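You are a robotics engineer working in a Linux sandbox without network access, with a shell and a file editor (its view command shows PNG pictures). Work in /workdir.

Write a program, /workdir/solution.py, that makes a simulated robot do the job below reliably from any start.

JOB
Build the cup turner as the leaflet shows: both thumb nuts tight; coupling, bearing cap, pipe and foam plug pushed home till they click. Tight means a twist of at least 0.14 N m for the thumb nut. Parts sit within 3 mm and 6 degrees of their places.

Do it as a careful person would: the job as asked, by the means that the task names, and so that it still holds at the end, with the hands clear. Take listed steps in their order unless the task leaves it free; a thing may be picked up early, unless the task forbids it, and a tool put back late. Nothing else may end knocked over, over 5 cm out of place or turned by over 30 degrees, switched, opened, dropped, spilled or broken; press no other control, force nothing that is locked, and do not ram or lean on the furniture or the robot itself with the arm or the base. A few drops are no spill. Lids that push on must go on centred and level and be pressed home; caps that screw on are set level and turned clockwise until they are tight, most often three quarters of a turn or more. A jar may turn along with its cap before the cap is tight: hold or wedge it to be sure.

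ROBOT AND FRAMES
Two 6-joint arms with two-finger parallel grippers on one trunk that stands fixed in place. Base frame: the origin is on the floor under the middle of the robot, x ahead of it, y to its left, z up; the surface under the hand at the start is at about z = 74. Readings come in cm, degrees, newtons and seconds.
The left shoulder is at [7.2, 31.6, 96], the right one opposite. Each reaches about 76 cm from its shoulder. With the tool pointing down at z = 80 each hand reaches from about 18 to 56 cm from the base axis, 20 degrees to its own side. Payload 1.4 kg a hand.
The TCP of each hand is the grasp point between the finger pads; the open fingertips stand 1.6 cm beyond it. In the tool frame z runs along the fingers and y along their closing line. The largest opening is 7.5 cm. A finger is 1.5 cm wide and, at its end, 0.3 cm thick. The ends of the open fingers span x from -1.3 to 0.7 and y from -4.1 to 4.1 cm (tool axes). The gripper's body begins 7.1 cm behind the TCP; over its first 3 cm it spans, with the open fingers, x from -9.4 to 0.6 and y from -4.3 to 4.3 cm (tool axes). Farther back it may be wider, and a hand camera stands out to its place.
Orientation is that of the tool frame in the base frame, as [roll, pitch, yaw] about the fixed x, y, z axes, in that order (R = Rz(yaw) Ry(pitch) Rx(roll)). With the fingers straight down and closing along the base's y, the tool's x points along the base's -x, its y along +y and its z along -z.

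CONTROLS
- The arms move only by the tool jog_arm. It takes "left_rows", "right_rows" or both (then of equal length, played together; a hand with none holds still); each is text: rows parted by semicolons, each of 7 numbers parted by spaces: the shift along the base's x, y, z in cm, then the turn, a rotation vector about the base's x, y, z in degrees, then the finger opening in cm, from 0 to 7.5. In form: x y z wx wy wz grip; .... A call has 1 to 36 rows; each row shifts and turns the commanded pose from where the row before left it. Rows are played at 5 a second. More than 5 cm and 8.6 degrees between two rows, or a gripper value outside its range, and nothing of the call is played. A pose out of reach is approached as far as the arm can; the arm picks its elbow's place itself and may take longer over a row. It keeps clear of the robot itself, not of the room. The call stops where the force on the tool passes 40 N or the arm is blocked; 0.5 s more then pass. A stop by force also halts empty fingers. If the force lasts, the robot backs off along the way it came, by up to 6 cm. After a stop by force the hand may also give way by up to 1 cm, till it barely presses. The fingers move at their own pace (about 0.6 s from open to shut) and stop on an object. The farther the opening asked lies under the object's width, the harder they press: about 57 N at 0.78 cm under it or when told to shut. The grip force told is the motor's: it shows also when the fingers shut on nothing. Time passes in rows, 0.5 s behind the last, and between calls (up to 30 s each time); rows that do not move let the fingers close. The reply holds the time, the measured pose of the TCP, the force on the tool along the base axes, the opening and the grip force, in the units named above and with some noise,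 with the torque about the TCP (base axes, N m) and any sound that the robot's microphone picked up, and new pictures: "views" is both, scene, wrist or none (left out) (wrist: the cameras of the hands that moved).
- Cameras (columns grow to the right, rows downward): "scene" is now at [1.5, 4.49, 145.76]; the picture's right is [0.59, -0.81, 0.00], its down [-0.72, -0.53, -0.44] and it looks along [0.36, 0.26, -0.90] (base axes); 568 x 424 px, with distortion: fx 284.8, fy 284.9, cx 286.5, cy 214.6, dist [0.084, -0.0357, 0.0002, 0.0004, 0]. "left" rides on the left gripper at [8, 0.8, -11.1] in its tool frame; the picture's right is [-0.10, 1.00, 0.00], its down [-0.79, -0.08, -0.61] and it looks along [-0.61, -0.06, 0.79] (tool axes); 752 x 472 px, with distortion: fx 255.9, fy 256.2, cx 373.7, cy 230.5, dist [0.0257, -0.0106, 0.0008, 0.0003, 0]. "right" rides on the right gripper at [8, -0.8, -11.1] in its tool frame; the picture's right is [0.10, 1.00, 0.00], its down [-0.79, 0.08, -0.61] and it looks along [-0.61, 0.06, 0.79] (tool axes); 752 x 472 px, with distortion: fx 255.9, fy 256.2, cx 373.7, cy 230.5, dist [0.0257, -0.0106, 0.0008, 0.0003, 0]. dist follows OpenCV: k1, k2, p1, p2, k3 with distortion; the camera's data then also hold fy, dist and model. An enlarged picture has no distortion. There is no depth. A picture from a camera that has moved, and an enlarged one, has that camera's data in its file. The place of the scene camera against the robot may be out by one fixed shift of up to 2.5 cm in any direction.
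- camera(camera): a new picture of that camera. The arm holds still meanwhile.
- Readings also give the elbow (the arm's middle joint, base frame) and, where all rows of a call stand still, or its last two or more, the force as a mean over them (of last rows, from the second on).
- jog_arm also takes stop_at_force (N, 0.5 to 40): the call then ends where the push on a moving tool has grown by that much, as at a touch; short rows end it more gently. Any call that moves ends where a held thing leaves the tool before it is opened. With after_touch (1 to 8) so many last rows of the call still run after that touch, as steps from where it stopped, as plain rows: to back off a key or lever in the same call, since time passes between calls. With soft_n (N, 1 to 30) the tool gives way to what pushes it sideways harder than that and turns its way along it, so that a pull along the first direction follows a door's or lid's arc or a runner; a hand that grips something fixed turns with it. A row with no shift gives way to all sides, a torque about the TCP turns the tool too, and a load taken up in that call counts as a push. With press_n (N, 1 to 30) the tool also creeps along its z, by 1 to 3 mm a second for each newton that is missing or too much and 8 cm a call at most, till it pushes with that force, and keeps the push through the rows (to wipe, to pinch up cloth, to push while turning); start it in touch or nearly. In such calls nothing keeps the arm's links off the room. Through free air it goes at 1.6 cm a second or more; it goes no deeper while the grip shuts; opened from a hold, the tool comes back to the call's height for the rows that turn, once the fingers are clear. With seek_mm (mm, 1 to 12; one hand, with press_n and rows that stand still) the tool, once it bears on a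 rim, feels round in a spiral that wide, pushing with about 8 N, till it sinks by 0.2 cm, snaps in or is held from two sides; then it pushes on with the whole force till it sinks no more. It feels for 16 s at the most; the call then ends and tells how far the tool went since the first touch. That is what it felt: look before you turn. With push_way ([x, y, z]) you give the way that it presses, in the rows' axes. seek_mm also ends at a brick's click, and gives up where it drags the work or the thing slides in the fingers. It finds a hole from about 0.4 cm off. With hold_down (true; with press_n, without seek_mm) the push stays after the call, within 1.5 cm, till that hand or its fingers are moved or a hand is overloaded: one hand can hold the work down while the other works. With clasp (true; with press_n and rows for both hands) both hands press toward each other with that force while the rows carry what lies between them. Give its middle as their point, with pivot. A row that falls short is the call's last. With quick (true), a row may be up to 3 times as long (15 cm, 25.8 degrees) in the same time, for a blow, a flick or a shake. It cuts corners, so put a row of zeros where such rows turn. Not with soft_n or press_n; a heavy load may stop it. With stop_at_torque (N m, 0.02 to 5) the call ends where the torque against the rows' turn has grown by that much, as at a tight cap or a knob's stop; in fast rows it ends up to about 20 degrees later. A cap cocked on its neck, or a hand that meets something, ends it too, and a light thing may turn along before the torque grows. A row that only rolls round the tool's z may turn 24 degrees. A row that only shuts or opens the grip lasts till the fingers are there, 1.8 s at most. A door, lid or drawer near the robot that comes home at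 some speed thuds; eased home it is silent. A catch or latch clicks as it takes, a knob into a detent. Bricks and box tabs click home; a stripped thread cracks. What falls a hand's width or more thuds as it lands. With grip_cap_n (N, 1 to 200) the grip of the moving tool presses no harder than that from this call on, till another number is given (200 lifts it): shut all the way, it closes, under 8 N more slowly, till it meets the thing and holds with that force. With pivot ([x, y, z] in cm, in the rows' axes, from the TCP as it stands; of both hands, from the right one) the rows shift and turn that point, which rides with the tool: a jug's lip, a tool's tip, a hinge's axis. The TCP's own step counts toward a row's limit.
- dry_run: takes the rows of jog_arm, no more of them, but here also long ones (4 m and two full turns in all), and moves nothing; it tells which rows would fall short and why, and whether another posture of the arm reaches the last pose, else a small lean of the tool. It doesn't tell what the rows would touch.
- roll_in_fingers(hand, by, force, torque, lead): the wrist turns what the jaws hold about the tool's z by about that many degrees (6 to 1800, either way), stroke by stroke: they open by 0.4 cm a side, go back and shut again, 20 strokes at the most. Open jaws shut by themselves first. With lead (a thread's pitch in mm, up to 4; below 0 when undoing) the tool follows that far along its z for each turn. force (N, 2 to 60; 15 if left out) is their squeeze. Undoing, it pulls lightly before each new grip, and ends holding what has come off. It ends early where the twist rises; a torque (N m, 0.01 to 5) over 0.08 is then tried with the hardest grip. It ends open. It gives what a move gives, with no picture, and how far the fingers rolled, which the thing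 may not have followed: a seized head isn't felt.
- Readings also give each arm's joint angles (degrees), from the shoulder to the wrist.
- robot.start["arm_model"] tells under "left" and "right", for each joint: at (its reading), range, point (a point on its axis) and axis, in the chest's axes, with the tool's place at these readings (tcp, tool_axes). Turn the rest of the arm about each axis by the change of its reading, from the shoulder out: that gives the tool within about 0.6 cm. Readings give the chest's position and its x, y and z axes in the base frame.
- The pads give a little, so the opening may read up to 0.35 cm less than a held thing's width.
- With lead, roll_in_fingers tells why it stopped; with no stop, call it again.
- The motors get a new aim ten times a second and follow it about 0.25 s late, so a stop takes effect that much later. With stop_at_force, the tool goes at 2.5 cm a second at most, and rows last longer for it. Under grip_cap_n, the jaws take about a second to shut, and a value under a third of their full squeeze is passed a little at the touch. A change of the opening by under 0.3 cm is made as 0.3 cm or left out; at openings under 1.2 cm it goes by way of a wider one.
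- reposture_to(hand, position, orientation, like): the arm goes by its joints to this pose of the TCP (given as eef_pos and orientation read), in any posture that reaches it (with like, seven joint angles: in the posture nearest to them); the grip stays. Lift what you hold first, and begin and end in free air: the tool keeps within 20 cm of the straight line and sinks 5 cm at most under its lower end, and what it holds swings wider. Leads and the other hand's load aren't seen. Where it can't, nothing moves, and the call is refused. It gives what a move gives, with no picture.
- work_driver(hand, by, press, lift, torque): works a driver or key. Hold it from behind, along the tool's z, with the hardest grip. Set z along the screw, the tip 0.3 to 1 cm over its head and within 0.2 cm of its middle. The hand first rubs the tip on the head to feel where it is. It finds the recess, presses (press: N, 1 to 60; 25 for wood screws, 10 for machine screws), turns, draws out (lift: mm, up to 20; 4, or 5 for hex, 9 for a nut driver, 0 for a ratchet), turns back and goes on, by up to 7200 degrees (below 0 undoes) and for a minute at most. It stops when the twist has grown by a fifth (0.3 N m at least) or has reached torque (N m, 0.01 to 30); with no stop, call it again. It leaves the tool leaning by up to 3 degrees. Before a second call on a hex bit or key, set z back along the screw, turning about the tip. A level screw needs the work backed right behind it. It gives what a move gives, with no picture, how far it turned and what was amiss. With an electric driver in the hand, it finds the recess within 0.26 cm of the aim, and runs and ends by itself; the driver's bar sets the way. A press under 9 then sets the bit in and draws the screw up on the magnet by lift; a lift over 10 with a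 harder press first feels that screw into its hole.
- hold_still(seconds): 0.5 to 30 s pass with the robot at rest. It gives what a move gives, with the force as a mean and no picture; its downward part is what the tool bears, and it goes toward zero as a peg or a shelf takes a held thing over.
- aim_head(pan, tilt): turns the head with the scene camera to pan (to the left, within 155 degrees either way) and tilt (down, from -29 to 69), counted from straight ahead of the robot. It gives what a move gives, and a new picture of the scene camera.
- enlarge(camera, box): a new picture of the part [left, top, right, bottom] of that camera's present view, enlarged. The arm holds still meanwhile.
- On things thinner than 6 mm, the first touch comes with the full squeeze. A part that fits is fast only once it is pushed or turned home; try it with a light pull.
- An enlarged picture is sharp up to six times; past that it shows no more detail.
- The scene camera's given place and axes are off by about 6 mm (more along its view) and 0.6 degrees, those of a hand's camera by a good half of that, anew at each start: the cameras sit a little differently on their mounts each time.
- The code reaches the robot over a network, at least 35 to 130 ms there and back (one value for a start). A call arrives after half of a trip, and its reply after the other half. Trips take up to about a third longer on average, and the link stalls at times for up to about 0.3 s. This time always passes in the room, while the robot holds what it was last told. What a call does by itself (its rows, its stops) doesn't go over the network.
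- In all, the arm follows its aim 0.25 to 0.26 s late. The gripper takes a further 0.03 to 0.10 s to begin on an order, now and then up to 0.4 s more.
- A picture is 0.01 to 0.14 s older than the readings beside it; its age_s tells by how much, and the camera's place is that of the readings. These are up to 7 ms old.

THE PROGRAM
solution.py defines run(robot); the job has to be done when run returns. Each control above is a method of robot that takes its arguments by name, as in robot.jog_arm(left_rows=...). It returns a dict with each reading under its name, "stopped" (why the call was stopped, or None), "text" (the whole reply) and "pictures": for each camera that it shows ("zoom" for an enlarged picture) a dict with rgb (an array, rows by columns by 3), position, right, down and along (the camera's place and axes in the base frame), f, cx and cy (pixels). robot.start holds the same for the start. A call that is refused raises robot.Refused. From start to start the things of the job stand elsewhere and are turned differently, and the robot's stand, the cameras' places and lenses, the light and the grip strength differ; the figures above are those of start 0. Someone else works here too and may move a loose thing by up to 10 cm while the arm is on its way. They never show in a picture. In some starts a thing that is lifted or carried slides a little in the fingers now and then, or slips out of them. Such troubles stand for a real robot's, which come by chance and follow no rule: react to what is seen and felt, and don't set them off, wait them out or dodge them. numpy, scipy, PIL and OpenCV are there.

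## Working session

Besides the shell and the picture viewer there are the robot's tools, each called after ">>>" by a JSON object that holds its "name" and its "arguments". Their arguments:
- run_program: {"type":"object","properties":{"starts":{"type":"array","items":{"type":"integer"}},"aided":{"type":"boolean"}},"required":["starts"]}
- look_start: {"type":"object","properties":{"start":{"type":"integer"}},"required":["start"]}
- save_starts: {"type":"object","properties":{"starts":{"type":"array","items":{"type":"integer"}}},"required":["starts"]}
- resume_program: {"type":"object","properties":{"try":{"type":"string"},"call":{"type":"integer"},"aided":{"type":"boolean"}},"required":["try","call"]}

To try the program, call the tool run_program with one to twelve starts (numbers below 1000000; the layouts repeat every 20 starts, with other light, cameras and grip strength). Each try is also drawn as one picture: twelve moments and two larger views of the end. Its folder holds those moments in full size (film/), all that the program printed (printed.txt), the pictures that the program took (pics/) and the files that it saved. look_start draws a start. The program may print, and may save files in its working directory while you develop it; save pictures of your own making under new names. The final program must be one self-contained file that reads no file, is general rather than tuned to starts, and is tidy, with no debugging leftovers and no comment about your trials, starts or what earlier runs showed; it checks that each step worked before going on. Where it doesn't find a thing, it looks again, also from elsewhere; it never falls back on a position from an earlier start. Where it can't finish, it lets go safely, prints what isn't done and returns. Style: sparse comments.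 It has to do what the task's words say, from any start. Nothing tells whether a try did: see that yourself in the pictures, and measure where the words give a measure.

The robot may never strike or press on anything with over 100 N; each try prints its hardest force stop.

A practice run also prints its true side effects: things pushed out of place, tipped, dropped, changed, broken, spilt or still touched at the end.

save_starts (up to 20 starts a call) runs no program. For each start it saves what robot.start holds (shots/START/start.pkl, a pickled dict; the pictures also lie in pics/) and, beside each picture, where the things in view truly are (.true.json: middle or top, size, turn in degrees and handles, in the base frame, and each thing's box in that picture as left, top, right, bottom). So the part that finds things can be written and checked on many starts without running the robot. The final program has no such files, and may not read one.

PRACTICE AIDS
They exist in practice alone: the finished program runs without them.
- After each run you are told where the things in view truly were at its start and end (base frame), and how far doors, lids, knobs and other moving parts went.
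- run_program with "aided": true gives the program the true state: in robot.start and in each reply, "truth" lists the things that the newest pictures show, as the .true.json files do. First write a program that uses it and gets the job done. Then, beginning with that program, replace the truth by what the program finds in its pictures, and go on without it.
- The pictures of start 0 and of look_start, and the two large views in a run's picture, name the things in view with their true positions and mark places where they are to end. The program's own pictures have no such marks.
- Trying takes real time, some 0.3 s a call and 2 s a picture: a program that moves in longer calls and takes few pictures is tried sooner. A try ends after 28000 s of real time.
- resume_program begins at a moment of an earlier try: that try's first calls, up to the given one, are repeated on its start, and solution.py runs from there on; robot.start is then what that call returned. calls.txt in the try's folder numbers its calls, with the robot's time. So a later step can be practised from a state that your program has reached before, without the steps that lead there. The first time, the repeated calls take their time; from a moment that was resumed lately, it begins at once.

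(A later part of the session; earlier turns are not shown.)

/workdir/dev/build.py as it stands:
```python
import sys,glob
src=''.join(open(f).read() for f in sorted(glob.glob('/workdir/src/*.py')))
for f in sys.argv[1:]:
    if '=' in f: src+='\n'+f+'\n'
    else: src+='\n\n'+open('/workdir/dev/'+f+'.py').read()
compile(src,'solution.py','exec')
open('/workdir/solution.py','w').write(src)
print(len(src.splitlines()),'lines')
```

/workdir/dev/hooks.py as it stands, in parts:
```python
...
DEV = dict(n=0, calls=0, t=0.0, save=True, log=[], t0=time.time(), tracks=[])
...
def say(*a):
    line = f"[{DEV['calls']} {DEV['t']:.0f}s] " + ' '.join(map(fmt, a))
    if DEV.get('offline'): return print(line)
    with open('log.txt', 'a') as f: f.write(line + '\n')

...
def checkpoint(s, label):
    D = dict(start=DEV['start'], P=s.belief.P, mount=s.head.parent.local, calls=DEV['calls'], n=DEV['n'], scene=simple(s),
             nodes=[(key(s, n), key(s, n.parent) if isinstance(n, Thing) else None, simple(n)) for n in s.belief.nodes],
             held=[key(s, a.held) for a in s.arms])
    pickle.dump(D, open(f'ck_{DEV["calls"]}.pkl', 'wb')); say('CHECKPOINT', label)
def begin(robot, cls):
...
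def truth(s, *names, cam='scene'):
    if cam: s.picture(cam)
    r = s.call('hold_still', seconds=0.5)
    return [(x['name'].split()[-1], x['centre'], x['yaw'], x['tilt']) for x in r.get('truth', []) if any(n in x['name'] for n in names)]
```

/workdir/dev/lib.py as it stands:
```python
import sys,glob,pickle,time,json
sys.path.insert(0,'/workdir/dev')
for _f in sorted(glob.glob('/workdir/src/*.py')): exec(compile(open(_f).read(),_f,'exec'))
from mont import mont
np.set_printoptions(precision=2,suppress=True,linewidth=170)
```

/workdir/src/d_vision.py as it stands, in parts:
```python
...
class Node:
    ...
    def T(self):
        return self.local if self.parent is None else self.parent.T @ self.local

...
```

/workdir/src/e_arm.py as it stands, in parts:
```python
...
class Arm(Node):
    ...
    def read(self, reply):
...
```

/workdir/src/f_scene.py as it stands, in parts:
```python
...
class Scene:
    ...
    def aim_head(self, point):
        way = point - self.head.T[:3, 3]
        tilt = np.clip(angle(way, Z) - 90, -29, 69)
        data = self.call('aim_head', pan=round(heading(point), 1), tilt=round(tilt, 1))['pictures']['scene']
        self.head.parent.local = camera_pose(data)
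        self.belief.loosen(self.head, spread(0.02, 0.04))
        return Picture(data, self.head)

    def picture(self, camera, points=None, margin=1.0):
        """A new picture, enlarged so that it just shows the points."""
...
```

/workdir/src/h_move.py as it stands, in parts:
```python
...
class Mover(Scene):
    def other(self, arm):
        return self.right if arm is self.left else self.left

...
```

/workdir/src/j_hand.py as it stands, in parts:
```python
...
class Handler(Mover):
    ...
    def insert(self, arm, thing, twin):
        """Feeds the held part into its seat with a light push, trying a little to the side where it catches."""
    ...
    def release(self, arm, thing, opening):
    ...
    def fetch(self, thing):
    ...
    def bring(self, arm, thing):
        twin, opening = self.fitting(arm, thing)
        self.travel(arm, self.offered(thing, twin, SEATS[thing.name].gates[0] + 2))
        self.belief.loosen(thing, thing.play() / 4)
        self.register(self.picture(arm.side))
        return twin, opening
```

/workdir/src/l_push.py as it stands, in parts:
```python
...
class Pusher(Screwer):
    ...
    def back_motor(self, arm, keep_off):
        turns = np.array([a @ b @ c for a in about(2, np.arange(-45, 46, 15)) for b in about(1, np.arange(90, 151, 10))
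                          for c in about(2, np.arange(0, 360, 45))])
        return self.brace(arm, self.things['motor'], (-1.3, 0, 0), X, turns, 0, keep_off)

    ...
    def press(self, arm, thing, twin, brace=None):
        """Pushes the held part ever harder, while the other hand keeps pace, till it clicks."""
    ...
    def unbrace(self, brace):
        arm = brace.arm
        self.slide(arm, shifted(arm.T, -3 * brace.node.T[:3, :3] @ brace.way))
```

```bash
cd /workdir; cat src/f_scene.py src/h_move.py src/i_plan.py
```

```text
# ---------------------------------------------------------------- the scene, and looking at it

class Thing(Node):
    def __init__(self, name, shape):
        super().__init__()
        self.name, self.shape, self.item = name, shape, Item(shape.mesh, self)
        self.known = self.fitted = False

    def corners(self):
        return apply(self.T, self.shape.mesh.corners)

    def play(self):
        """How far it may have given way since it was last seen."""
        if isinstance(self.parent, Arm):
            return np.array([0.3, 0.03, 0.3, 1, 6, 1])
        if self.fitted:
            return np.array([0.08, 0.03, 0.03, 0.3, 2.5, 0.3]) if 'upright' in self.name else spread(0.06, 1)
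        return np.array([0.3, 0.3, 0.03, 0.3, 0.3, 12 / self.shape.mesh.radius]) * ('board' not in self.name)


class Scene:
    def __init__(self, robot):
        self.robot, self.belief, self.sounds = robot, Belief(), ''
        self.left, self.right = self.arms = [Arm(robot, side, self.belief) for side in ('left', 'right')]
        self.table = Node(local=pose((35, 20, 74)))
        self.belief.reset(self.table, (0, 0, 0.3, 0.05, 0.05, 0))
        trunk = Node()
        self.belief.reset(trunk, spread(1.2, 0))
        self.head = Node(Node(trunk, camera_pose(robot.start['pictures']['scene'])))
        self.belief.reset(self.head, spread((0.6, 0.6, 0.9), 0.6))
        self.cameras = {'scene': self.head, 'left': self.left.camera, 'right': self.right.camera}
        self.lenses = {name: Picture(robot.start['pictures'][name], node) for name, node in self.cameras.items()}
        self.things = {name: Thing(name, shape) for name, shape in make_shapes().items()}
        self.plate = Item(Mesh(box((-15, 12.5), (-75, 75), (87, 89))), Node())
        self.limbs = [Mesh(lathe([(0, -3), (r, -3), (r, norm(np.subtract(b, a)) + 3), (0, norm(np.subtract(b, a)) + 3)],
                                 pose(a, between(Z, np.subtract(b, a))), 8)) for _, a, b, r in self.left.links]

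    def call(self, name, **arguments):
        reply = getattr(self.robot, name)(**arguments)
        self.sounds += reply.get('heard') or ''
        if 'left_eef_pos' in reply:
            for arm in self.arms:
                arm.read(reply)
        return reply

    def known(self):
        return [thing for thing in self.things.values() if thing.known]

    def put(self, thing, parent, T, sigma):
        """Sets the belief about a thing anew; sigma is in the parent's axes."""
        thing.parent, thing.local, thing.known = parent, inv(parent.T) @ T, True
        self.belief.reset(thing, sigma)

    def attach(self, thing, parent, keep, sigma):
        """Lets a thing ride with another node; keep tells which of its six unknowns carry over."""
        T = thing.T
        J = np.kron(np.eye(2), parent.T[:3, :3].T) @ self.belief.slopes(thing, parent, T[:3, 3])
        self.belief.recast(thing, np.diag(keep) @ J)
        self.belief.loosen(thing, sigma)
        thing.parent, thing.local = parent, inv(parent.T) @ T

    def items(self):
        """All that may be seen or hide something."""
        out = [thing.item for thing in self.known()] + [self.plate]
        for arm in self.arms:
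            frames = arm.frames(arm.true(arm.q))
            out += arm.finger_items() + [Item(arm.body, arm)]
            out += [Item(mesh, Node(local=frames[link[0]])) for mesh, link in zip(self.limbs, arm.links)]
        return out

    def aim_head(self, point):
        way = point - self.head.T[:3, 3]
        tilt = np.clip(angle(way, Z) - 90, -29, 69)
        data = self.call('aim_head', pan=round(heading(point), 1), tilt=round(tilt, 1))['pictures']['scene']
        self.head.parent.local = camera_pose(data)
        self.belief.loosen(self.head, spread(0.02, 0.04))
        return Picture(data, self.head)

    def picture(self, camera, points=None, margin=1.0):
        """A new picture, enlarged so that it just shows the points."""
        lens = self.lenses[camera]
        if points is not None:
            pixels = np.clip(lens.project(points), 0, lens.size)
            border = margin * lens.f[0] / norm(np.mean(points, 0) - lens.node.T[:3, 3])
            half = max(((np.ptp(pixels, axis=0) / 2 + border) / lens.size).max(), 1 / 12) * lens.size
            if half[0] < 0.42 * lens.size[0]:
                middle = np.clip((pixels.min(0) + pixels.max(0)) / 2, half, lens.size - half)
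                box_ = [int(round(v)) for v in (*(middle - half), *(middle + half))]
                return Picture(self.call('enlarge', camera=camera, box=box_)['pictures']['zoom'], lens.node)
        return Picture(self.call('camera', camera=camera)['pictures'][camera], lens.node)

    def register(self, pic):
        """Corrects the belief by a picture; what is not where it should be is sought again a little farther off."""
        before = self.belief.state()
        first = self.match(pic)
        poor = [n for n, (score, count) in first.items() if isinstance(n, Thing) and score < 0.32 and count >= 25]
        if not poor:
            return first
        after, loose = self.belief.state(), set()
        for node in poor + [pic.node.parent]:
            while isinstance(node, (Thing, Arm)):
                loose.add(node)
                node = node.parent
        self.belief.restore(before)
        for node in loose:
            self.belief.loosen(node, node.play())
        second = self.match(pic)
        gains = {n: second.get(n, (0,))[0] - score for n, (score, count) in first.items() if count >= 25}
        if max(gains[n] for n in poor) > 0.12 and sum(gains.values()) > 0.1:
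            return second
        self.belief.restore(after)
        return first

    def match(self, pic):
        """Fits what is known to a picture, the surest first; tells how well each node's edges agree."""
        belief, others, scores = self.belief, self.items(), {}
        todo = [i for i in others if isinstance(i.node, Thing)]
        if pic.node is not self.head and pic.node.parent.opening > 0.8:
            todo += [i for i in others if i.node is pic.node.parent and i.mesh is not i.node.body]
        while todo:
            tracks = [t for t in (Track(pic, item, others) for item in todo) if t.count >= 10]
            if not tracks:
                break
            blurs = np.array([belief.blur(t) for t in tracks])
            limit = 5 if blurs.min() < 5 else 1.7 * blurs.min()
            batch, todo = ([t for t, b in zip(tracks, blurs) if (b <= limit) == near] for near in (True, False))
            items, todo, before = [t.item for t in batch], [t.item for t in todo], belief.state()
            reach = np.clip(2.5 * blurs[blurs <= limit].max(), 3, 12)
            trials = []
            for step in [None] if limit == 5 else belief.leads(pic, batch, int(min(12 + 3 * limit, 120))):
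                fitted = belief.fit(pic, items, others, reach, step)
                trials.append((agreement(fitted)[0], step, fitted, {i.node: agreement(fitted, i.node) for i in items},
                               belief.state()))
                belief.restore(before)
            _, step, fitted, found, after = max(trials, key=lambda trial: trial[0])
            good = [i for i in items if found[i.node][0] > (0.3 if step is None else 0.38)]
            if len(good) == len(items):
                belief.restore(after)
            elif good:
                belief.fit(pic, good, others, reach, step)
            scores.update(found)
        return scores


# ---------------------------------------------------------------- moving

def tremor(moving, still):
    """A fading tremor that frees the joints of their friction."""
    sizes = np.r_[np.full(moving - 1, 1.8), np.linspace(2, 0.8, still), 0]
    return np.outer(sizes * (-1) ** np.arange(len(sizes)), FRICTION * (1, 1, -1, 1, -1, 1))


class Mover(Scene):
    def other(self, arm):
        return self.right if arm is self.left else self.left

    def jog(self, plans, **options):
        """Plays the joint aims of one or both arms; tells why it stopped, if it did."""
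        rows = {arm: [] for arm in plans}
        for aims in zip(*plans.values()):
            count = max(arm.strides(arm.aim, aim, 3 if 'quick' in options else 1) for arm, aim in zip(plans, aims))
            for arm, aim in zip(plans, aims):
                rows[arm] += arm.rows(arm.aim, aim, count)
                arm.aim = aim
        for k in range(0, max(map(len, rows.values())), 36):
            texts = {arm.side + '_rows': ';'.join(rows[arm][k:k + 36]) for arm in plans}
            stopped = self.call('jog_arm', views='none', **texts, **options)['stopped']
            if stopped:
                for arm in plans:
                    arm.aim = arm.q
                return stopped

    def follow(self, arm, path):
        """Moves through free air."""
        if np.isnan(path).any():
            raise Trouble('a pose is out of reach')
        if self.jog({arm: arm.aims(path)}):
            raise Trouble(f'the {arm.side} arm was stopped')
        arm.aim = arm.q + np.clip(arm.aim - arm.q, -1.3 * FRICTION, 1.3 * FRICTION)

    def slide(self, arm, T, pace=1.0):
        self.follow(arm, arm.line(T, pace))

    def shake(self, arm, path, rows=9, **options):
        if np.isnan(path).any():
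            raise Trouble('a pose is out of reach')
        if self.jog({arm: np.concatenate([path, [path[-1]] * rows]) + tremor(len(path), rows)}, **options):
            raise Trouble(f'the {arm.side} arm was stopped')

    def settle(self, arm, T, within=0.1, tip=None):
        """Brings the tool, or its point tip, within that distance of its place in free air."""
        for gain in (0.75, 0.5, 0.4, 0.3):
            miss = gap(arm.T, T)
            lever = 0 * Z if tip is None else tip - arm.T[:3, 3]
            if norm(miss[:3] + np.cross(miss[3:], lever) * RAD) < within and norm(miss[3:]) < 7 * within:
                return
            self.shake(arm, arm.readings_for(T[None]))
            arm.aim = arm.aim + gain * (arm.q - arm.aim)

    def fingers(self, arm, opening, **options):
        arm.order = float(np.clip(opening, 0, WIDEST))
        self.jog({arm: [arm.aim]}, **options)

    def room(self, arm=None, without=(), extra=()):
        """What an arm has to keep clear of."""
        blocks = carried([block((-30, 60), (-100, 100), (-10, 0))], self.table.T)
        for thing in self.known():
            if thing not in without and (arm is None or thing is not arm.held):
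                blocks += carried(thing.shape.blocks, thing.T)
        if arm is not None and self.other(arm) not in without:
            blocks += self.other(arm).blocks()
        return Solids(blocks + list(extra))

    def clearance(self, arm, room, q, hand):
        true = arm.true(q)
        return min(room.clearance(moved(arm.forward(true), hand)), room.clearance(arm.link_balls(true)),
                   TRUNK.clearance(moved(arm.forward(q), hand)) + 0.7)

    def load(self, arm, opening):
        hand = arm.hand_balls(opening)
        return np.concatenate([hand, moved(arm.held.local, arm.held.shape.balls)]) if arm.held else hand

    def route(self, arm, goal, opening):
        """Joint readings that lead to the goal with room to spare."""
        room, hand, random = self.room(arm), self.load(arm, opening), self.belief.random
        ends = [(arm.forward(q)[:3, 3], self.clearance(arm, room, q, hand)) for q in (arm.q, goal)]

        def steps(points, pace):
            legs = []
                n = max(norm((b - a)[:3]) / 4.2, norm((b - a)[3:]) / 7.5) / pace
                legs.append(np.linspace(a, b, int(n) + 2)[1:])
            return np.concatenate(legs)

        def free(points, spare):
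            for q in random.permutation(steps(points, 0.5)):
                at = arm.forward(q)[:3, 3]
                need = min([spare] + [c - 0.25 + 0.15 * norm(at - p) for p, c in ends])
                if self.clearance(arm, room, q, hand) < need:
                    return False
            return True

        routes = [[arm.q, goal]]
        for k in range(260):
            lifts = np.array([[0, -1, -0.3, 0.6, 0, 0]]) * random.uniform(2, 14 + k / 8, (2, 1))
            vias = np.array([arm.q, goal]) + lifts + random.normal(size=(2, 6)) * k / 14
            vias = np.clip(vias, np.maximum(LOW + 2, (-180, -90, 26, -90, 0, -180)), HIGH - 2)
            routes.append([arm.q, *[vias, vias[:1], vias[1:], [vias.mean(0)]][k % 4], goal])
        routes.sort(key=lambda points: len(steps(points, 0.5)))
        for spare in (2.2, 1.0):
            for points in routes:
                if free(points, spare):
                    return steps(points, 0.75 if arm.held else 1.0)
        raise Trouble(f'the {arm.side} arm finds no way')

    def travel(self, arm, T, opening=None):
        goal = arm.readings_for(T) if T.shape == (4, 4) else T
        opening = arm.opening if opening is None else opening
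        path = self.route(arm, goal, max(opening, arm.opening))
        if not arm.held:
            arm.order = opening
        self.follow(arm, np.concatenate([path, [goal]]))

    def park(self, arm):
        goal = np.array([-88.0, -25, 112, 70, 90, 0])
        if np.abs(arm.q - goal).max() > 4:
            self.travel(arm, goal)


# ---------------------------------------------------------------- choosing grips

class Station:
    """Where an arm may grip a thing that stands at one of the places, and that comes or leaves by the shift way."""

    def __init__(self, arm, grips, places, way, room, margins, push=None):
        self.arm, self.grips, self.places, self.room = arm, grips, places, room
        self.way, self.margins, self.checked = way, margins, {}
        self.poses = self.places @ np.array([grip.T for grip in self.grips])[:, None]
        self.rough = np.full(self.poses.shape[:2], np.inf)
        down = self.poses[..., 2, 2] < 0.3
        poses = self.poses[down]
        ease = np.min([arm.ease(P) for P in (poses, shifted(poses, way), poses @ BACK_OFF)], 0)
        cost = (angle(poses[:, :3, 2], -Z) / 35) ** 2 + 14 / np.maximum(ease, 1)
        if push is not None:
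            cost += np.abs(arm.give(arm.readings_for(poses), poses[:, :3, 3], push)).max(1) / 4
        self.rough[down] = np.where(ease > 3.5, cost, np.inf)

    def check(self, g, t):
        """The added cost of a tight place, and the opening that fits there."""
        arm, P = self.arm, self.poses[g, t]
        poses = np.array([P, P @ pose((0, 0, -1.5)), P @ BACK_OFF, shifted(P, self.way / 2), shifted(P, self.way)])
        for k, margin in enumerate(self.margins):
            opening = min(self.grips[g].width + 2 * margin, WIDEST)
            hand, least = arm.hand_balls(opening), np.inf
            for T in poses:
                least = min(least, self.room.clearance(moved(T, hand), 1.5))
                if least < 0.1:
                    break
            else:
                least = min(least, self.room.clearance(arm.link_balls(arm.inverse(P)), 2.5) - 1,
                            *(TRUNK.clearance(moved(T, hand)) for T in arm.forward(arm.readings_for(poses[::2]))))
            if least >= 0.1:
                return 0.45 / (least + 0.1) + 0.8 * k, opening
        return np.inf, None

    def best(self, g):
        """The cost, the twin and the opening for one grip."""
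        if g not in self.checked:
            found = (np.inf, None, None)
            for t in np.argsort(self.rough[g])[:12]:
                if self.rough[g, t] + 0.3 >= found[0]:
                    break
                extra, opening = self.check(g, t)
                if self.rough[g, t] + extra < found[0]:
                    found = (self.rough[g, t] + extra, t, opening)
            self.checked[g] = found
        return self.checked[g]


def common_grip(*stations, limit=40.0):
    """The cost and number of the cheapest grip that serves at all the stations."""
    own = np.array([grip.cost for grip in stations[0].grips])
    bounds, found = own + sum(station.rough.min(1) + 0.3 for station in stations), (limit, None)
    for g in np.argsort(bounds):
        if bounds[g] >= found[0]:
            break
        cost = own[g]
        for station in stations:
            cost += station.best(g)[0] if cost < found[0] else np.inf
        if cost < found[0]:
            found = (cost, g)
    return found if found[1] is not None else (np.inf, None)
```

```bash
cd /workdir; cat src/j_hand.py src/k_nut.py src/l_push.py; cat dev/t3.py; cat dev/t1.py
```

```text
# ---------------------------------------------------------------- taking and placing

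# gates: how far short of its seat a part's tip meets something. proud: how far short it stays under a light push.
Seat = namedtuple('Seat', 'host at way gates tip scatter proud', defaults=[0])
SEATS = {
    'motor upright': Seat('base', (-11.5, 0, 2.1), -Z, [1.5], (0, 0, -1.5), (0.1, 0.1, 0)),
    'pipe upright': Seat('base', (-0.5, 0, 2.1), -Z, [1.5], (0, 0, -1.5), (0.1, 0.1, 0)),
    'drip tray': Seat('base', (8.49, 0, 2.6), -Z, [0.4], (0, 0, -0.9), (0.12, 0.12, 0)),
    'motor': Seat('motor upright', (0.02, 0, 7.5), -Z, [3.4], (0, 0, 0), (0.12, 0.05, 0)),
    'clamp bar': Seat('motor upright', (0, 0, 10.5), -Z, [2.15], (0, 0, -0.6), (0.1, 0.1, 0)),
    'first nut': Seat('motor upright', (0, 3.7, 11.75), -Z, [0.96], (0, 0, -0.65), (0.1, 0.1, 0), 0.62),
    'second nut': Seat('motor upright', (0, -3.7, 11.75), -Z, [0.96], (0, 0, -0.65), (0.1, 0.1, 0), 0.62),
    'coupling': Seat('motor', (3.35, 0, 0), -X, [1.25], (-1.8, 0, 0), (0, 0.15, 0.15), 0.95),
    'bush': Seat('pipe upright', (0, 0, 7.5), -Z, [2.35], (0, 0, 0), (0.1, 0.02, 0)),
    'bearing cap': Seat('pipe upright', (0, 0, 9.7), -Z, [1.0], (0, 0, -0.7), (0.1, 0.1, 0), 0.7),
    'pipe': Seat('coupling', (10, 0, 0), -X, [8.55, 1.8], (-10, 0, 0), (0, 0.2, 0.2), 1.5),
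    'foam plug': Seat('pipe', (9, 0, 0), -X, [3.8], (-2.8, 0, 0), (0, 0.2, 0.2), 3.4),
}
CUBE = np.array(list(itertools.product((-1, 1), repeat=3)))


class Handler(Mover):
    def __init__(self, robot):
        super().__init__(robot)
        for shape in {thing.shape for thing in self.things.values()}:
            own, kept = Solids(shape.blocks), []
            for grip in shape.grips:
                hand = self.left.hand_balls(grip.width + 0.8)
                hand[hand[:, 2] < -3, 3] += 0.1
                if own.clearance(moved(grip.T, hand)) > 0.15:
                    kept.append(grip)
            shape.grips = kept

    def seat(self, thing):
        """The pose that a part is to have, and the direction in which it goes there."""
        seat = SEATS[thing.name]
        host = self.things[seat.host].T
        if thing.name == 'pipe':
            host = pose(host[:3, 3], between(host[:3, 0], self.things['bush'].T[:3, 3] - host[:3, 3]) @ host[:3, :3])
        return host @ pose(seat.at), host[:3, :3] @ seat.way

    def source(self, arm, thing):
        room = self.room(arm, (thing, self.other(arm)))
        return Station(arm, thing.shape.grips, thing.T @ thing.shape.twins, 4 * Z, room, (1.1, 0.5))

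    def target(self, arm, thing, grips):
        (T, way), seat, room = self.seat(thing), SEATS[thing.name], self.room(arm, (thing, self.other(arm)))
        push = 16 * way if seat.proud and 'nut' not in thing.name else None
        return Station(arm, grips, T @ thing.shape.twins, -way * (seat.gates[0] + 2), room, (0.45,), push)

    def close_look(self, camera, point, radius):
        return self.register(self.picture(camera, point + radius * CUBE, 0))

    def in_view(self, camera, point, radius):
        """Whether the camera has a fair sight of what lies around the point."""
        lens = self.lenses[camera]
        local = apply(inv(lens.node.T), point + 0.6 * radius * CUBE)
        if local[:, 2].min() < 3 or not lens.inside(lens.pixels(local)).all():
            return False
        return hidden(lens.node.T, self.items(), local - radius * unit(local)).mean() < 0.6

    def take(self, arm, thing, grip, width, opening):
        """Closes the fingers on a thing, with the tool at the pose grip in the thing's frame."""
        self.travel(arm, thing.T @ grip @ BACK_OFF, opening)
        self.belief.loosen(thing, thing.play() / 3)
        if self.register(self.picture(arm.side)).get(thing, (0,))[0] < 0.3:
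            raise Trouble(f'the {thing.name} is not seen')
        self.slide(arm, thing.T @ grip @ pose((0, 0, -1.2)))
        self.register(self.picture(arm.side, thing.corners(), 2.0))
        self.slide(arm, thing.T @ grip @ pose((0, 0, -0.2)), 0.5)
        self.settle(arm, thing.T @ grip, 0.13)
        self.fingers(arm, 0)
        say('gripped', thing.name, width, arm.opening, gap(thing.T @ grip, arm.T))
        if not width - 0.6 - 1.5 * (thing.name == 'foam plug') < arm.opening < width + 0.3:
            raise Trouble(f'the fingers missed the {thing.name}')
        self.attach(thing, arm, (1, 0, 1, 0, 1, 0), (0.04, 0.04, 0.04, 0.7, 0.7, 0.7))
        pads = thing.local @ grip
        thing.local = pose(pads[:3, 3] * (1, 0, 1), between(pads[:3, 1], Y) @ pads[:3, :3]) @ inv(grip)
        arm.held, arm.width = thing, width

    def fitting(self, arm, thing):
        """The twin with which the held part suits its seat best, and the opening for letting go there."""
        return self.target(arm, thing, [Grip(inv(thing.local), arm.width, 0)]).best(0)[1:]

    def short(self, thing):
        """How far the part's tip is from its seat: along the way in, and to the side."""
        (T, way), tip = self.seat(thing), SEATS[thing.name].tip
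        miss = apply(T, tip) - apply(thing.T, tip)
        return miss @ way, norm(np.cross(miss, way))

    def offered(self, thing, twin, short, aside=(0, 0, 0)):
        """The tool's pose with the held part that far short of its seat."""
        T, way = self.seat(thing)
        return shifted(T @ pose(aside) @ thing.shape.twins[twin], -way * short) @ inv(thing.local)

    def watch_tip(self, arm, thing, all_eyes):
        tip = apply(thing.T, SEATS[thing.name].tip)
        own = self.in_view(arm.side, tip, 1)
        self.close_look(arm.side, tip, 3 if own else 30)
        if all_eyes or not own:
            for camera in (self.other(arm).side, 'scene'):
                if self.in_view(camera, tip, 2):
                    self.close_look(camera, tip, 5)

    def feed(self, arm, thing, T, force):
        path = arm.line(T, max(0.2, norm(gap(arm.T, T)[:3]) / 16))
        lead = arm.give(path[-1], arm.T[:3, 3], force * self.seat(thing)[1])
        self.shake(arm, path + np.linspace(0, 1, len(path))[:, None] * lead, 4)
        say('fed', self.short(thing), arm.force, inv(self.seat(thing)[0])[:3, :3] @ (thing.T - self.seat(thing)[0])[:3, 3])
        return self.short(thing)[0]

    def insert(self, arm, thing, twin):
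        """Feeds the held part into its seat with a light push, trying a little to the side where it catches."""
        seat = SEATS[thing.name]
        bite = 0.6 if seat.way[2] else 1.6
        for gate, end in zip(seat.gates, [g + 0.6 for g in seat.gates[1:]] + [seat.proud]):
            for attempt in range(18):
                a = attempt * 2.4
                aside = np.array([np.cos(a), np.sin(a), np.cos(a)]) * seat.scatter * np.sqrt(attempt / 3)
                if attempt % 6 == 0:
                    self.slide(arm, self.offered(thing, twin, gate + 0.5), 0.6)
                    self.watch_tip(arm, thing, attempt > 0)
                    self.settle(arm, self.offered(thing, twin, gate + 0.3, aside), 0.08, apply(thing.T, seat.tip))
                else:
                    self.shake(arm, arm.line(self.offered(thing, twin, gate + 0.3, aside), 0.4), 5)
                say('try', attempt, aside, self.short(thing))
                if gate - end > 1.5 * bite:
                    if self.feed(arm, thing, self.offered(thing, twin, gate - bite, aside), 0.5) > gate - 0.65 * bite:
                        continue
                    aside = 0 * aside
                final = end == seat.proud
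                if self.feed(arm, thing, self.offered(thing, twin, end - 0.15, aside), 3 if final else 0.5) < end + (0.2 if final else 0.9):
                    break
            else:
                raise Trouble(f'the {thing.name} does not go in')

    def release(self, arm, thing, opening):
        self.shake(arm, arm.q[None], 3)
        self.fingers(arm, opening)
        arm.held, thing.fitted = None, True
        self.put(thing, self.things[SEATS[thing.name].host], self.seat(thing)[0], spread(0.1, 1.5))
        self.slide(arm, arm.T @ BACK_OFF, 0.8)
        self.register(self.picture(arm.side))
        say(thing.name, 'sits', gap(pose(SEATS[thing.name].at), thing.local))

    def fetch(self, thing):
        plans = []
        for arm in self.arms:
            stations = self.source(arm, thing), self.target(arm, thing, thing.shape.grips)
            plans.append((*common_grip(*stations), arm, stations))
        cost, g, arm, (source, target) = min(plans, key=lambda plan: plan[0])
        say(thing.name, 'plan', [p[0] for p in plans], g is not None and (source.grips[g].T[:3, 3], source.poses[g, source.best(g)[1]][:3, 2], target.poses[g, target.best(g)[1]][:3, 2], source.best(g), target.best(g)))
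        self.park(self.other(arm))
        grip, (_, twin, opening) = source.grips[g], source.best(g)
        self.take(arm, thing, thing.shape.twins[twin] @ grip.T, grip.width, opening)
        self.slide(arm, shifted(arm.T, 4 * Z), 0.7)
        return arm

    def bring(self, arm, thing):
        twin, opening = self.fitting(arm, thing)
        self.travel(arm, self.offered(thing, twin, SEATS[thing.name].gates[0] + 2))
        self.belief.loosen(thing, thing.play() / 4)
        self.register(self.picture(arm.side))
        return twin, opening


# ---------------------------------------------------------------- thumb nuts

PITCH, TIGHT = 0.1, 0.26  # cm for a turn, and the twist to aim at in N m


class Screwer(Handler):
    def over_nut(self, nut, yaws):
        """Tool poses that hold a nut from above."""
        host = self.things['motor upright'].T
        centre = host @ pose((*SEATS[nut.name].at[:2], nut.local[2, 3] + 1.25))
        return centre @ about(2, np.asarray(yaws) - heading(host[:3, 0])) @ turn(180 * Y)

    def swing(self, arm, nut):
        """The first and last yaw of the longest free stroke."""
        yaws, room, hand = np.arange(270, -271, -5), self.room(arm, (nut,)), arm.hand_balls(4.2)
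        poses = self.over_nut(nut, yaws)
        free = [e > 7 and self.clearance(arm, room, q, hand[hand[:, 2] < -2]) > 0.5
                for e, q in zip(arm.ease(poses), arm.readings_for(poses))]
        runs = [[yaw for _, yaw in run] for good, run in itertools.groupby(zip(free, yaws), lambda p: p[0]) if good]
        run = max(runs, key=len, default=[])
        if len(run) < 12:
            raise Trouble(f'there is no room to turn the {nut.name}')
        return run[0], run[-1]

    def screw(self, arm, nut):
        """Runs the nut, which the hand holds on its stud, down and tightens it."""
        host, seat = self.things['motor upright'], SEATS[nut.name]
        if arm.held:
            arm.held = None
            self.put(nut, host, host.T @ pose(seat.at + seat.proud * Z), (0.03, 0.03, 0.08, 0.5, 0.5, 0))
        first, last = self.swing(arm, nut)

        def yaw():
            return (first + last) / 2 + wrap(heading(-arm.T[:3, 0]) - (first + last) / 2)

        def arc(to, step, press=0.0):
            path = arm.readings_for(self.over_nut(nut, np.linspace(yaw(), to, int(abs(to - yaw()) / step) + 2)[1:]))
            return path + arm.give(path, nut.T[:3, 3], -press * Z)

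        def tighten():
            self.fingers(arm, 0, grip_cap_n=200)
            aim, twists = yaw(), [0]
            while aim > last and (len(twists) < 12 or twists[-1] > 0.13):
                aim -= 5
                self.jog({arm: arm.aims(arc(aim, 20, 1.5))})
                twists.append(arm.moment[2])
                say('tighten', aim, yaw(), arm.moment)
                if np.mean(twists[-2:]) > TIGHT:
                    return True
            return False

        seated = False
        for stroke in range(32):
            self.fingers(arm, 0, grip_cap_n=18)
            if not 1.6 < arm.opening < 2.5:
                raise Trouble(f'the fingers missed the {nut.name}')
            if not seated:
                before = yaw()
                seated = self.jog({arm: arm.aims(arc(last, 15, 2.5))}, quick=True, stop_at_torque=0.11)
                seated = seated or arm.moment[2] > 0.13
                nut.local[2, 3] = max(nut.local[2, 3] - PITCH * (before - yaw()) / 360, seat.at[2])
                say('stroke', stroke, seated, gap(self.over_nut(nut, yaw()), arm.T), arm.moment, arm.opening, nut.local[2, 3])
            if seated and yaw() > last + 45:
                if tighten():
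                    break
                seated = False
            self.fingers(arm, 4.2)
            self.shake(arm, arc(first, 21), 4, quick=True)
            say('back', gap(self.over_nut(nut, yaw()), arm.T))
            if stroke % 5 == 2:
                self.belief.loosen(nut, 0.1 * np.eye(6)[2])
                self.close_look(arm.side, nut.T[:3, 3], 3)
        else:
            raise Trouble(f'the {nut.name} does not get tight')
        self.fingers(arm, 4.2, grip_cap_n=200)
        nut.fitted = True
        self.slide(arm, arm.T @ BACK_OFF)
        self.belief.loosen(nut, 0.1 * np.eye(6)[2])
        self.close_look(arm.side, nut.T[:3, 3], 3)
        say(nut.name, 'sits', gap(pose(seat.at), nut.local))


# ---------------------------------------------------------------- push fits

Brace = namedtuple('Brace', 'arm node T point way')


class Pusher(Screwer):
    def brace(self, arm, node, point, way, turns, opening, keep_off):
        """Sets the fingertips against a point of node, ready to push that way; all is given in the node's frame."""
        local = shifted(turns, point) @ pose((0, 0, -TIP))
        poses, ahead = node.T @ local, node.T[:3, :3] @ way
        q = arm.readings_for(poses)
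        lead = arm.give(q, apply(node.T, point), 25 * ahead)
        ease = np.minimum(arm.ease(poses), arm.ease(poses @ BACK_OFF))
        ease = np.minimum(ease, np.nan_to_num(np.minimum(q + lead - LOW, HIGH - q - lead).min(1)))
        cost = np.where(ease > 3, np.abs(np.nan_to_num(lead)).max(1) / 2 + 25 / np.maximum(ease, 1), np.inf)
        room, hand = self.room(arm, extra=keep_off), arm.hand_balls(opening)
        for k in np.argsort(cost)[:np.isfinite(cost).sum()]:
            if all(self.clearance(arm, room, arm.readings_for(T), hand[hand[:, 2] < top]) > 0.5
                   for T, top in ((poses[k], -1), (shifted(poses[k], -2.5 * ahead), 2), (poses[k] @ BACK_OFF, 2))):
                break
        else:
            raise Trouble(f'the {arm.side} hand cannot hold the work')
        say('brace', cost[k], poses[k][:3, 2], poses[k][:3, 0], lead[k])
        self.travel(arm, shifted(node.T @ local[k], -2.5 * ahead), max(opening, 1))
        self.register(self.picture(arm.side))
        arm.order = opening
        self.shake(arm, arm.line(shifted(node.T @ local[k], -0.4 * ahead), 0.6), 3)
        return Brace(arm, node, local[k], point, way)

    def hold_base(self, arm, keep_off):
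        turns = np.array([a @ b for a in about(1, np.arange(130, 231, 5)) for b in HALF_TURN])
        return self.brace(arm, self.things['base'], (11, 0, 2.1), -Z, turns, WIDEST, keep_off)

    def back_motor(self, arm, keep_off):
        turns = np.array([a @ b @ c for a in about(2, np.arange(-45, 46, 15)) for b in about(1, np.arange(90, 151, 10))
                          for c in about(2, np.arange(0, 360, 45))])
        return self.brace(arm, self.things['motor'], (-1.3, 0, 0), X, turns, 0, keep_off)

    def bear(self, plans, rows=4):
        """plans give each arm a pose, a point and the force to apply there."""
        paths = {}
        for arm, (T, point, force) in plans.items():
            q = arm.readings_for(T)
            paths[arm] = q + arm.give(q, point, force) + tremor(1, rows)
            if np.isnan(q).any():
                raise Trouble('a pose is out of reach')
        return self.jog(paths)

    def press(self, arm, thing, twin, brace=None):
        """Pushes the held part ever harder, while the other hand keeps pace, till it clicks."""
        way, T = self.seat(thing)[1], arm.T

        def plans(force):
            out = {arm: (T, thing.T[:3, 3], force * way)}
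            if brace:
                against = min(6 + 1.3 * force, 31) if brace.way[2] else force - 1
                out[brace.arm] = (brace.node.T @ brace.T, apply(brace.node.T, brace.point),
                                  brace.node.T[:3, :3] @ brace.way * against * (force > 0))
            return out

        self.sounds, force = '', 3
        for _ in range(45):
            short = self.short(thing)[0]
            T = self.offered(thing, twin, short - 0.12)
            stopped = self.bear(plans(force))
            say('press', force, self.short(thing), arm.force, brace and brace.arm.force, gap(T, arm.T), brace and gap(brace.node.T @ brace.T, brace.arm.T), DEV.get('spy', lambda: '')())
            clicked = 'snap' in self.sounds or 'click' in self.sounds
            if clicked or stopped or force > 32 or short < -2:
                break
            force += 2 if short - self.short(thing)[0] < 0.3 else 0
        T = arm.T
        if not stopped:
            for share in (0.6, 0.25, 0):
                self.bear(plans(share * force), 2)
        return clicked

    def unbrace(self, brace):
        arm = brace.arm
        self.slide(arm, shifted(arm.T, -3 * brace.node.T[:3, :3] @ brace.way))
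def main(robot):
    s = begin(robot, Pusher); T = s.things
    L, R = s.arms; c = T['coupling']; MU = T['motor upright']
    L.held = None; c.fitted = True
    s.put(MU, T['base'], s.seat(MU)[0], spread(0.04, 0.5)); s.put(T['motor'], MU, s.seat(T['motor'])[0], spread(0.06, 0.5))
    s.put(c, T['motor'], s.seat(c)[0], (0.2, 0.03, 0.03, 0, 0.5, 0.5))
    s.slide(R, shifted(R.T, 3 * Z))
    s.slide(L, shifted(L.T @ BACK_OFF, -1 * Y))
    s.register(s.picture('left')); s.close_look('left', c.T[:3, 3], 4)
    say('coupling', gap(pose(SEATS['coupling'].at), c.local), truth(s, 'coupling', 'upright', 'geared', cam=None))
    b = T['bush']
    arm = s.fetch(b); twin, opening = s.bring(arm, b); checkpoint(s, 'bush ready'); s.insert(arm, b, twin); s.release(arm, b, opening)
    say(truth(s, 'bush', 'upright', cam=None))
    checkpoint(s, 'bush in')
    for name, keys in (('pipe', ('banded', 'upright', 'base', 'coupling')), ('foam plug', ('foam', 'banded', 'upright', 'base'))):
        p = T[name]
        arm = s.fetch(p); twin, opening = s.bring(arm, p)
        brace = s.back_motor(s.other(arm), ())
        checkpoint(s, name + ' ready')
        s.aim_head(T['bush'].T[:3, 3])
        s.insert(arm, p, twin)
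        s.picture('scene')
        DEV['spy'] = lambda: truth(s, *keys, cam=None)
        say(s.press(arm, p, twin, brace))
        s.unbrace(brace)
        s.release(arm, p, opening)
        say(truth(s, *keys, 'bush'))
        checkpoint(s, name + ' in')
def main(robot):
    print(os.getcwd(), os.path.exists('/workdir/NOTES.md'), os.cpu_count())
    s = Mover(robot); from_truth(s)
    s.register(s.lenses['scene'])
    for a in s.arms:
        s.register(s.lenses[a.side]); say(a.errors, gap(a.camera.T, camera_pose(robot.start['pictures'][a.side])))
    a = s.left; B = s.things['base'].T; M = s.things['motor board'].T
    for T in (tool(B[:3, 3] + (0, 5, 14), 0, 0), tool(B[:3, 3] + (0, 5, 12), 70, 10), tool(M[:3, 3] + (-2, -8, 18), 30, 10), tool(B[:3, 3] + (2, 0, 10), -90, 0, -10), tool(B[:3, 3] + (0, 0, 8), 0, 30), tool(B[:3, 3] + (0, 5, 8), 0, 0)):
        s.travel(a, T); say('arrived', gap(a.T, T)); s.look('left', None); say(a.errors)
    rng = np.random.default_rng(0)
    T0 = a.T
    for k in range(14):
        T = nudged(T0, rng.normal(size=6) * spread(0.15, 0.4) * (1 if k % 2 else 3))
        s.slide(a, T); out = [gap(a.T, T)[:3]]; dq = a.readings_for(T) - a.q
        for i in range(3):
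            step = a.readings_for(T) - a.q
            step[np.abs(step) < 0.04 * np.array([0.5, 0.5, 0.6, 1, 1, 4])] = 0
            s.follow(a, a.q + np.outer((0.7, 1), step)); out.append(gap(a.T, T)[:3])
        say(*out, dq)
    # stiffness: press shut fingertips on the base
    s.fingers(a, 0)
    P = apply(s.things['base'].T, (-6, 0, 2.1))
    T = tool(P + 2.6 * Z); s.slide(a, T); s.settle(a, T); s.look('left', None)
    q0 = a.q.copy(); T = a.T
    for k in range(1, 16):
        d = k * 0.2 if k < 9 else 1.6 + (k - 8) * 0.4
        a2 = a.readings_for(shifted(T, -d * Z)); way = np.sign(a.readings_for(shifted(T, -Z)) - q0) * [0, 1, 1, 1, 0, 0]
        s.jog(a, [a2 + way * a.friction] * 3)
        say(f'{d:.1f}', 'tip above base', apply(inv(s.things['base'].T), a.T[:3, 3])[2] - 2.1, gap(T, a.T), a.force, a.aim - a.q)
        if k in (8, 15): s.look('left', None); say(a.errors)
    s.slide(a, shifted(T, 2 * Z))
    r = s.jog(a, list(a.line(shifted(T, -3 * Z), 0.3)), stop_at_force=10); say(r['text'], gap(T, a.T))
    for k in range(3):
        s.jog(a, [a.aim] * 3); say(gap(T, a.T), a.force)
    T1 = a.T; s.jog(a, list(a.line(shifted(T1, 4 * Z), 1))); say(gap(T1, a.T))
    s.park(a); s.park(s.right); s.look('scene', None)
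```

View /workdir/start0/pics/000_scene.png

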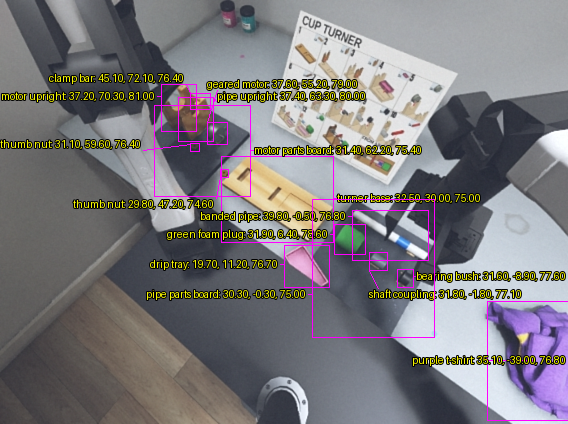

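```bash
cd /workdir; ls runs pics; cat dev/lg.sh dev/off.py dev/replay.py; ls runs/026_start0 | head -50; dev/lg.sh 026 0 | tail -40; nproc; free -g
```

```text
pics:

runs:
002_start0
003_start0
004_start1
005_start0
006_start0
006_start5
007_start6
007_start9
008_start0
009_start0
010_start0
011_start0
011_start3
012_start0
013_start0
014_start0
015_start0
016_start0
017_start0
018_start0
019_start0
020_start0
021_start0
022_start0
023_start0
024_start1
024_start11
024_start7
024_start8
025_start0
026_start0
#!/bin/bash
# usage: lg.sh [run dir prefix] ; shows the log with picture lines cut short
d=$(ls -d /workdir/runs/${1:-}* | tail -1); echo $d
awk -v W=${2:-150} '/ pic[0-9]+ /{ if (W>0) print substr($0,1,W); next } { print substr($0,1,420) }' $d/log.txt
exec(open('/workdir/dev/lib.py').read())
exec(open('/workdir/dev/hooks.py').read())
class R: pass
def mk(n):
    r=R(); r.start=dict(pickle.load(open(f'/workdir/shots/{n}/start.pkl','rb')))
    r.start['truth']=json.load(open(f'/workdir/shots/{n}/pics/000_scene.true.json'))['things']
    return r
DEV['offline']=True
# offline replay of a run's calls: R = Replay(run, first_call)
exec(open('/workdir/dev/off.py').read())
class Replay:
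    def __init__(self, run, skip=0, start=None):
        d = glob.glob(f'/workdir/runs/{run}*')[0]
        self.log = pickle.load(open(d + '/log.pkl', 'rb'))
        fs = [f for f in sorted(glob.glob(d + '/pics/*.json'), key=lambda f: int(f.split('/')[-1].split('_')[0])) if 'true' not in f]
        idx = [i for i, (n, k, r) in enumerate(self.log) if n in ('camera', 'enlarge', 'aim_head')]
        self.files = dict(zip(idx, fs[-len(idx):])); self.i = skip
        self.start = start or [r for n, k, r in self.log[:skip] if 't' in r][-1]
    def __getattr__(self, name):
        def f(**k):
            n, kk, r = self.log[self.i]
            if n != name: raise SystemExit(f'diverged at {self.i}: {n} vs {name}')
            r = dict(r)
            if self.i in self.files:
                fn = self.files[self.i]; d = json.load(open(fn)); d['rgb'] = np.array(Image.open(fn[:-5] + '.png').convert('RGB'))
                r['pictures'] = {fn.split('_')[-1][:-5]: d}
            self.i += 1
            return r
        return f
calls.txt
ck_353.pkl
ck_364.pkl
film
film.png
log.pkl
log.txt
pics
printed.txt
solution.py
v050.jpg
v051.jpg
v052.jpg
v053.jpg
v054.jpg
v055.jpg
v056.jpg
v057.jpg
v058.jpg
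v059.jpg
/workdir/runs/026_start0
[337 0s] resumed [-0.01  0.03  0.07 -0.1   0.   -0.01]
[337 0s] resumed [-0.01 -0.01  0.06 -0.05 -0.   -0.01]
[342 714s] coupling [-0.01 -0.01  0.01 -0.    0.02 -0.03] ((upright (32.30 41.60 81.30) -90.00 0) (upright (32.40 30.60 80.30) -90.00 0) (motor (32.30 40.90 83.60) 168.00 90) (coupling (32.30 38.30 83.50) 57.00 92))
[342 714s] bush plan (1.84 inf) ([-0.    0.35  1.25] [ 0.25 -0.01 -0.97] [-0.02 -0.   -1.  ] (0.86 45 4.02) (0.98 43 2.72))
[350 736s] gripped bush 1.82 1.78 [-0.04  0.17 -0.04  0.22  0.1   0.2 ]
[353 744s] CHECKPOINT bush ready
[357 752s] try 0 [0. 0. 0.] (2.64 0.03)
[358 755s] fed (1.76 0.06) [-0.2 -0.2 -0.9] [0.06 0.03 1.76]
[359 758s] fed (-0.04 0.11) [-0.2 -0.4  2.6] [-0.1   0.05 -0.04]
[363 762s] bush sits [-0.06  0.03 -0.03 -0.01 -0.4   0.06]
[364 764s] ((upright (32.30 41.60 81.30) -90.00 0) (upright (32.40 30.60 80.30) -90.00 0) (bush (32.40 30.70 83.60) 180.00 90))
[364 764s] CHECKPOINT bush in
[364 764s] pipe plan (6.37 9.46) ([1. 0. 1.] [ 0. -0. -1.] [-0.02 -0.01 -1.  ] (1.37 0 4.34) (4.41 0 3.04))
[371 776s] gripped pipe 2.14 1.99 [ 0.01  0.04 -0.16  0.38 -0.11 -0.13]
[374 783s] Traceback (most recent call last):
  File "solution.py", line 1691, in run
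    main(robot)
    ~~~~^^^^^^^
  File "solution.py", line 1721, in main
    brace = s.back_motor(s.other(arm), ())
  File "solution.py", line 1537, in back_motor
    return self.brace(arm, self.things['motor'], (-1.3, 0, 0), X, turns, 0, keep_off)
           ~~~~~~~~~~^^^^^^^^^^^^^^^^^^^^^^^^^^^^^^^^^^^^^^^^^^^^^^^^^^^^^^^^^^^^^^^^
  File "solution.py", line 1522, in brace
    raise Trouble(f'the {arm.side} hand cannot hold the work')
<run_path>.Trouble: the right hand cannot hold the work

2
               total        used        free      shared  buff/cache   available
Mem:               3           0           3           0           0           3
Swap:              0           0           0
```

```bash
cd /workdir; python - <<'E'
import re
p='src/j_hand.py'; s=open(p).read()
s=s.replace("def fetch(self, thing):\n        plans = []\n        for arm in self.arms:","def fetch(self, thing, arms=None):\n        plans = []\n        for arm in arms or self.arms:")
open(p,'w').write(s)
E
cat > dev/t3.py <<'E'
def main(robot):
    s = begin(robot, Pusher); T = s.things
    L, R = s.arms
    for name, keys in (('pipe', ('banded', 'upright', 'base', 'coupling')), ('foam plug', ('foam', 'banded', 'upright', 'base'))):
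        p = T[name]
        arm = s.fetch(p, [R]); twin, opening = s.bring(arm, p)
        brace = s.back_motor(s.other(arm), ())
        checkpoint(s, name + ' ready')
        s.aim_head(T['bush'].T[:3, 3])
        s.insert(arm, p, twin)
        s.picture('scene')
        DEV['spy'] = lambda: truth(s, *keys, cam=None)
        say(s.press(arm, p, twin, brace))
        s.unbrace(brace)
        s.release(arm, p, opening)
        say(truth(s, *keys, 'bush'))
        checkpoint(s, name + ' in')
E
python dev/build.py hooks t3 "RESUME=('026_start0',364)"
```

```text
1722 lines
```

>>> {"name": "resume_program", "arguments": {"try": "026_start0", "call": 364, "aided": true}}

```text
start 0: the program ran to its end; ended at 898 s after 68 calls; force stops 0; side effects: ct foam is still touched; picture: runs/027_start0/film.png
truly, at the start (base frame, cm): turner base middle [32.5, 30.0, 75.0], turned -90.0 degrees; motor upright middle [37.2, 70.3, 81.0], turned -89.0 degrees; pipe upright middle [37.4, 63.3, 80.0], turned -89.0 degrees; drip tray middle [19.7, 11.2, 76.7], turned 67.0 degrees; geared motor middle [37.6, 55.2, 79.0], turned 97.0 degrees; clamp bar middle [45.1, 72.1, 76.4], turned -4.0 degrees; bearing bush middle [31.6, -8.9, 77.6], turned -95.0 degrees; thumb nut middle [31.1, 59.6, 76.4], turned 131.0 degrees; thumb nut middle [29.8, 47.2, 74.6], turned 6.0 degrees; shaft coupling middle [31.8, -1.8, 77.1], turned 89.0 degrees; bearing cap middle [19.9, 66.8, 76.4], turned 180.0 degrees; banded pipe middle [39.8, -0.5, 76.8], turned -95.0 degrees; green foam plug middle [31.9, 6.4, 78.6], turned -91.0 degrees; motor parts board middle [31.4, 62.2, 75.4], turned -89.0 degrees; pipe parts board middle [30.3, -0.3, 75.0], turned -91.0 degrees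; purple t-shirt middle [35.1, -39.0, 76.8], its own corners (two of the hem, then the upper outer ends) [[33.3, -45.3, 74.2], [42.0, -42.4, 74.2], [44.7, -39.4, 74.1], [26.9, -43.4, 74.1]], the middle of its top edge [37.2, -29.0, 74.2], 20% lying open
truly, at the end (base frame, cm): turner base middle [32.4, 30.1, 75.0], turned -90.0 degrees; motor upright middle [32.3, 41.6, 81.3], turned -90.0 degrees; pipe upright middle [32.4, 30.6, 80.4], turned -89.0 degrees; drip tray middle [32.5, 21.7, 76.6], turned -90.0 degrees; geared motor middle [32.3, 40.8, 83.6], turned 92.0 degrees; clamp bar middle [32.3, 41.6, 86.6], turned -90.0 degrees; bearing bush middle [32.4, 30.6, 83.6], turned -180.0 degrees; thumb nut middle [36.0, 41.5, 87.8], turned 115.0 degrees; thumb nut middle [28.6, 41.5, 87.8], turned -98.0 degrees; shaft coupling middle [32.3, 38.2, 83.6], turned 9.0 degrees; banded pipe middle [32.4, 28.2, 83.5], turned 1.0 degrees; green foam plug middle [31.7, 6.3, 78.7], turned -7.0 degrees; pipe parts board middle [30.3, -0.3, 75.0], turned -91.0 degrees; cup turner leaflet middle [64.1, 27.6, 87.3], turned -89.0 degrees; motor parts board middle [31.4, 62.2, 75.4], turned -89.0 degrees
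arm, thing, thing.shape.twins[twin] @ grip.T, grip.width, opening)
    ~~~~~~~~~^^^^^^^^^^^^^^^^^^^^^^^^^^^^^^^^^^^^^^^^^^^^^^^^^^^^^^^^^^^^^^^^^^^
  File "solution.py", line 1327, in take
    raise Trouble(f'the fingers missed the {thing.name}')
<run_path>.Trouble: the fingers missed the foam plug

done 175s real, cpu 18
```

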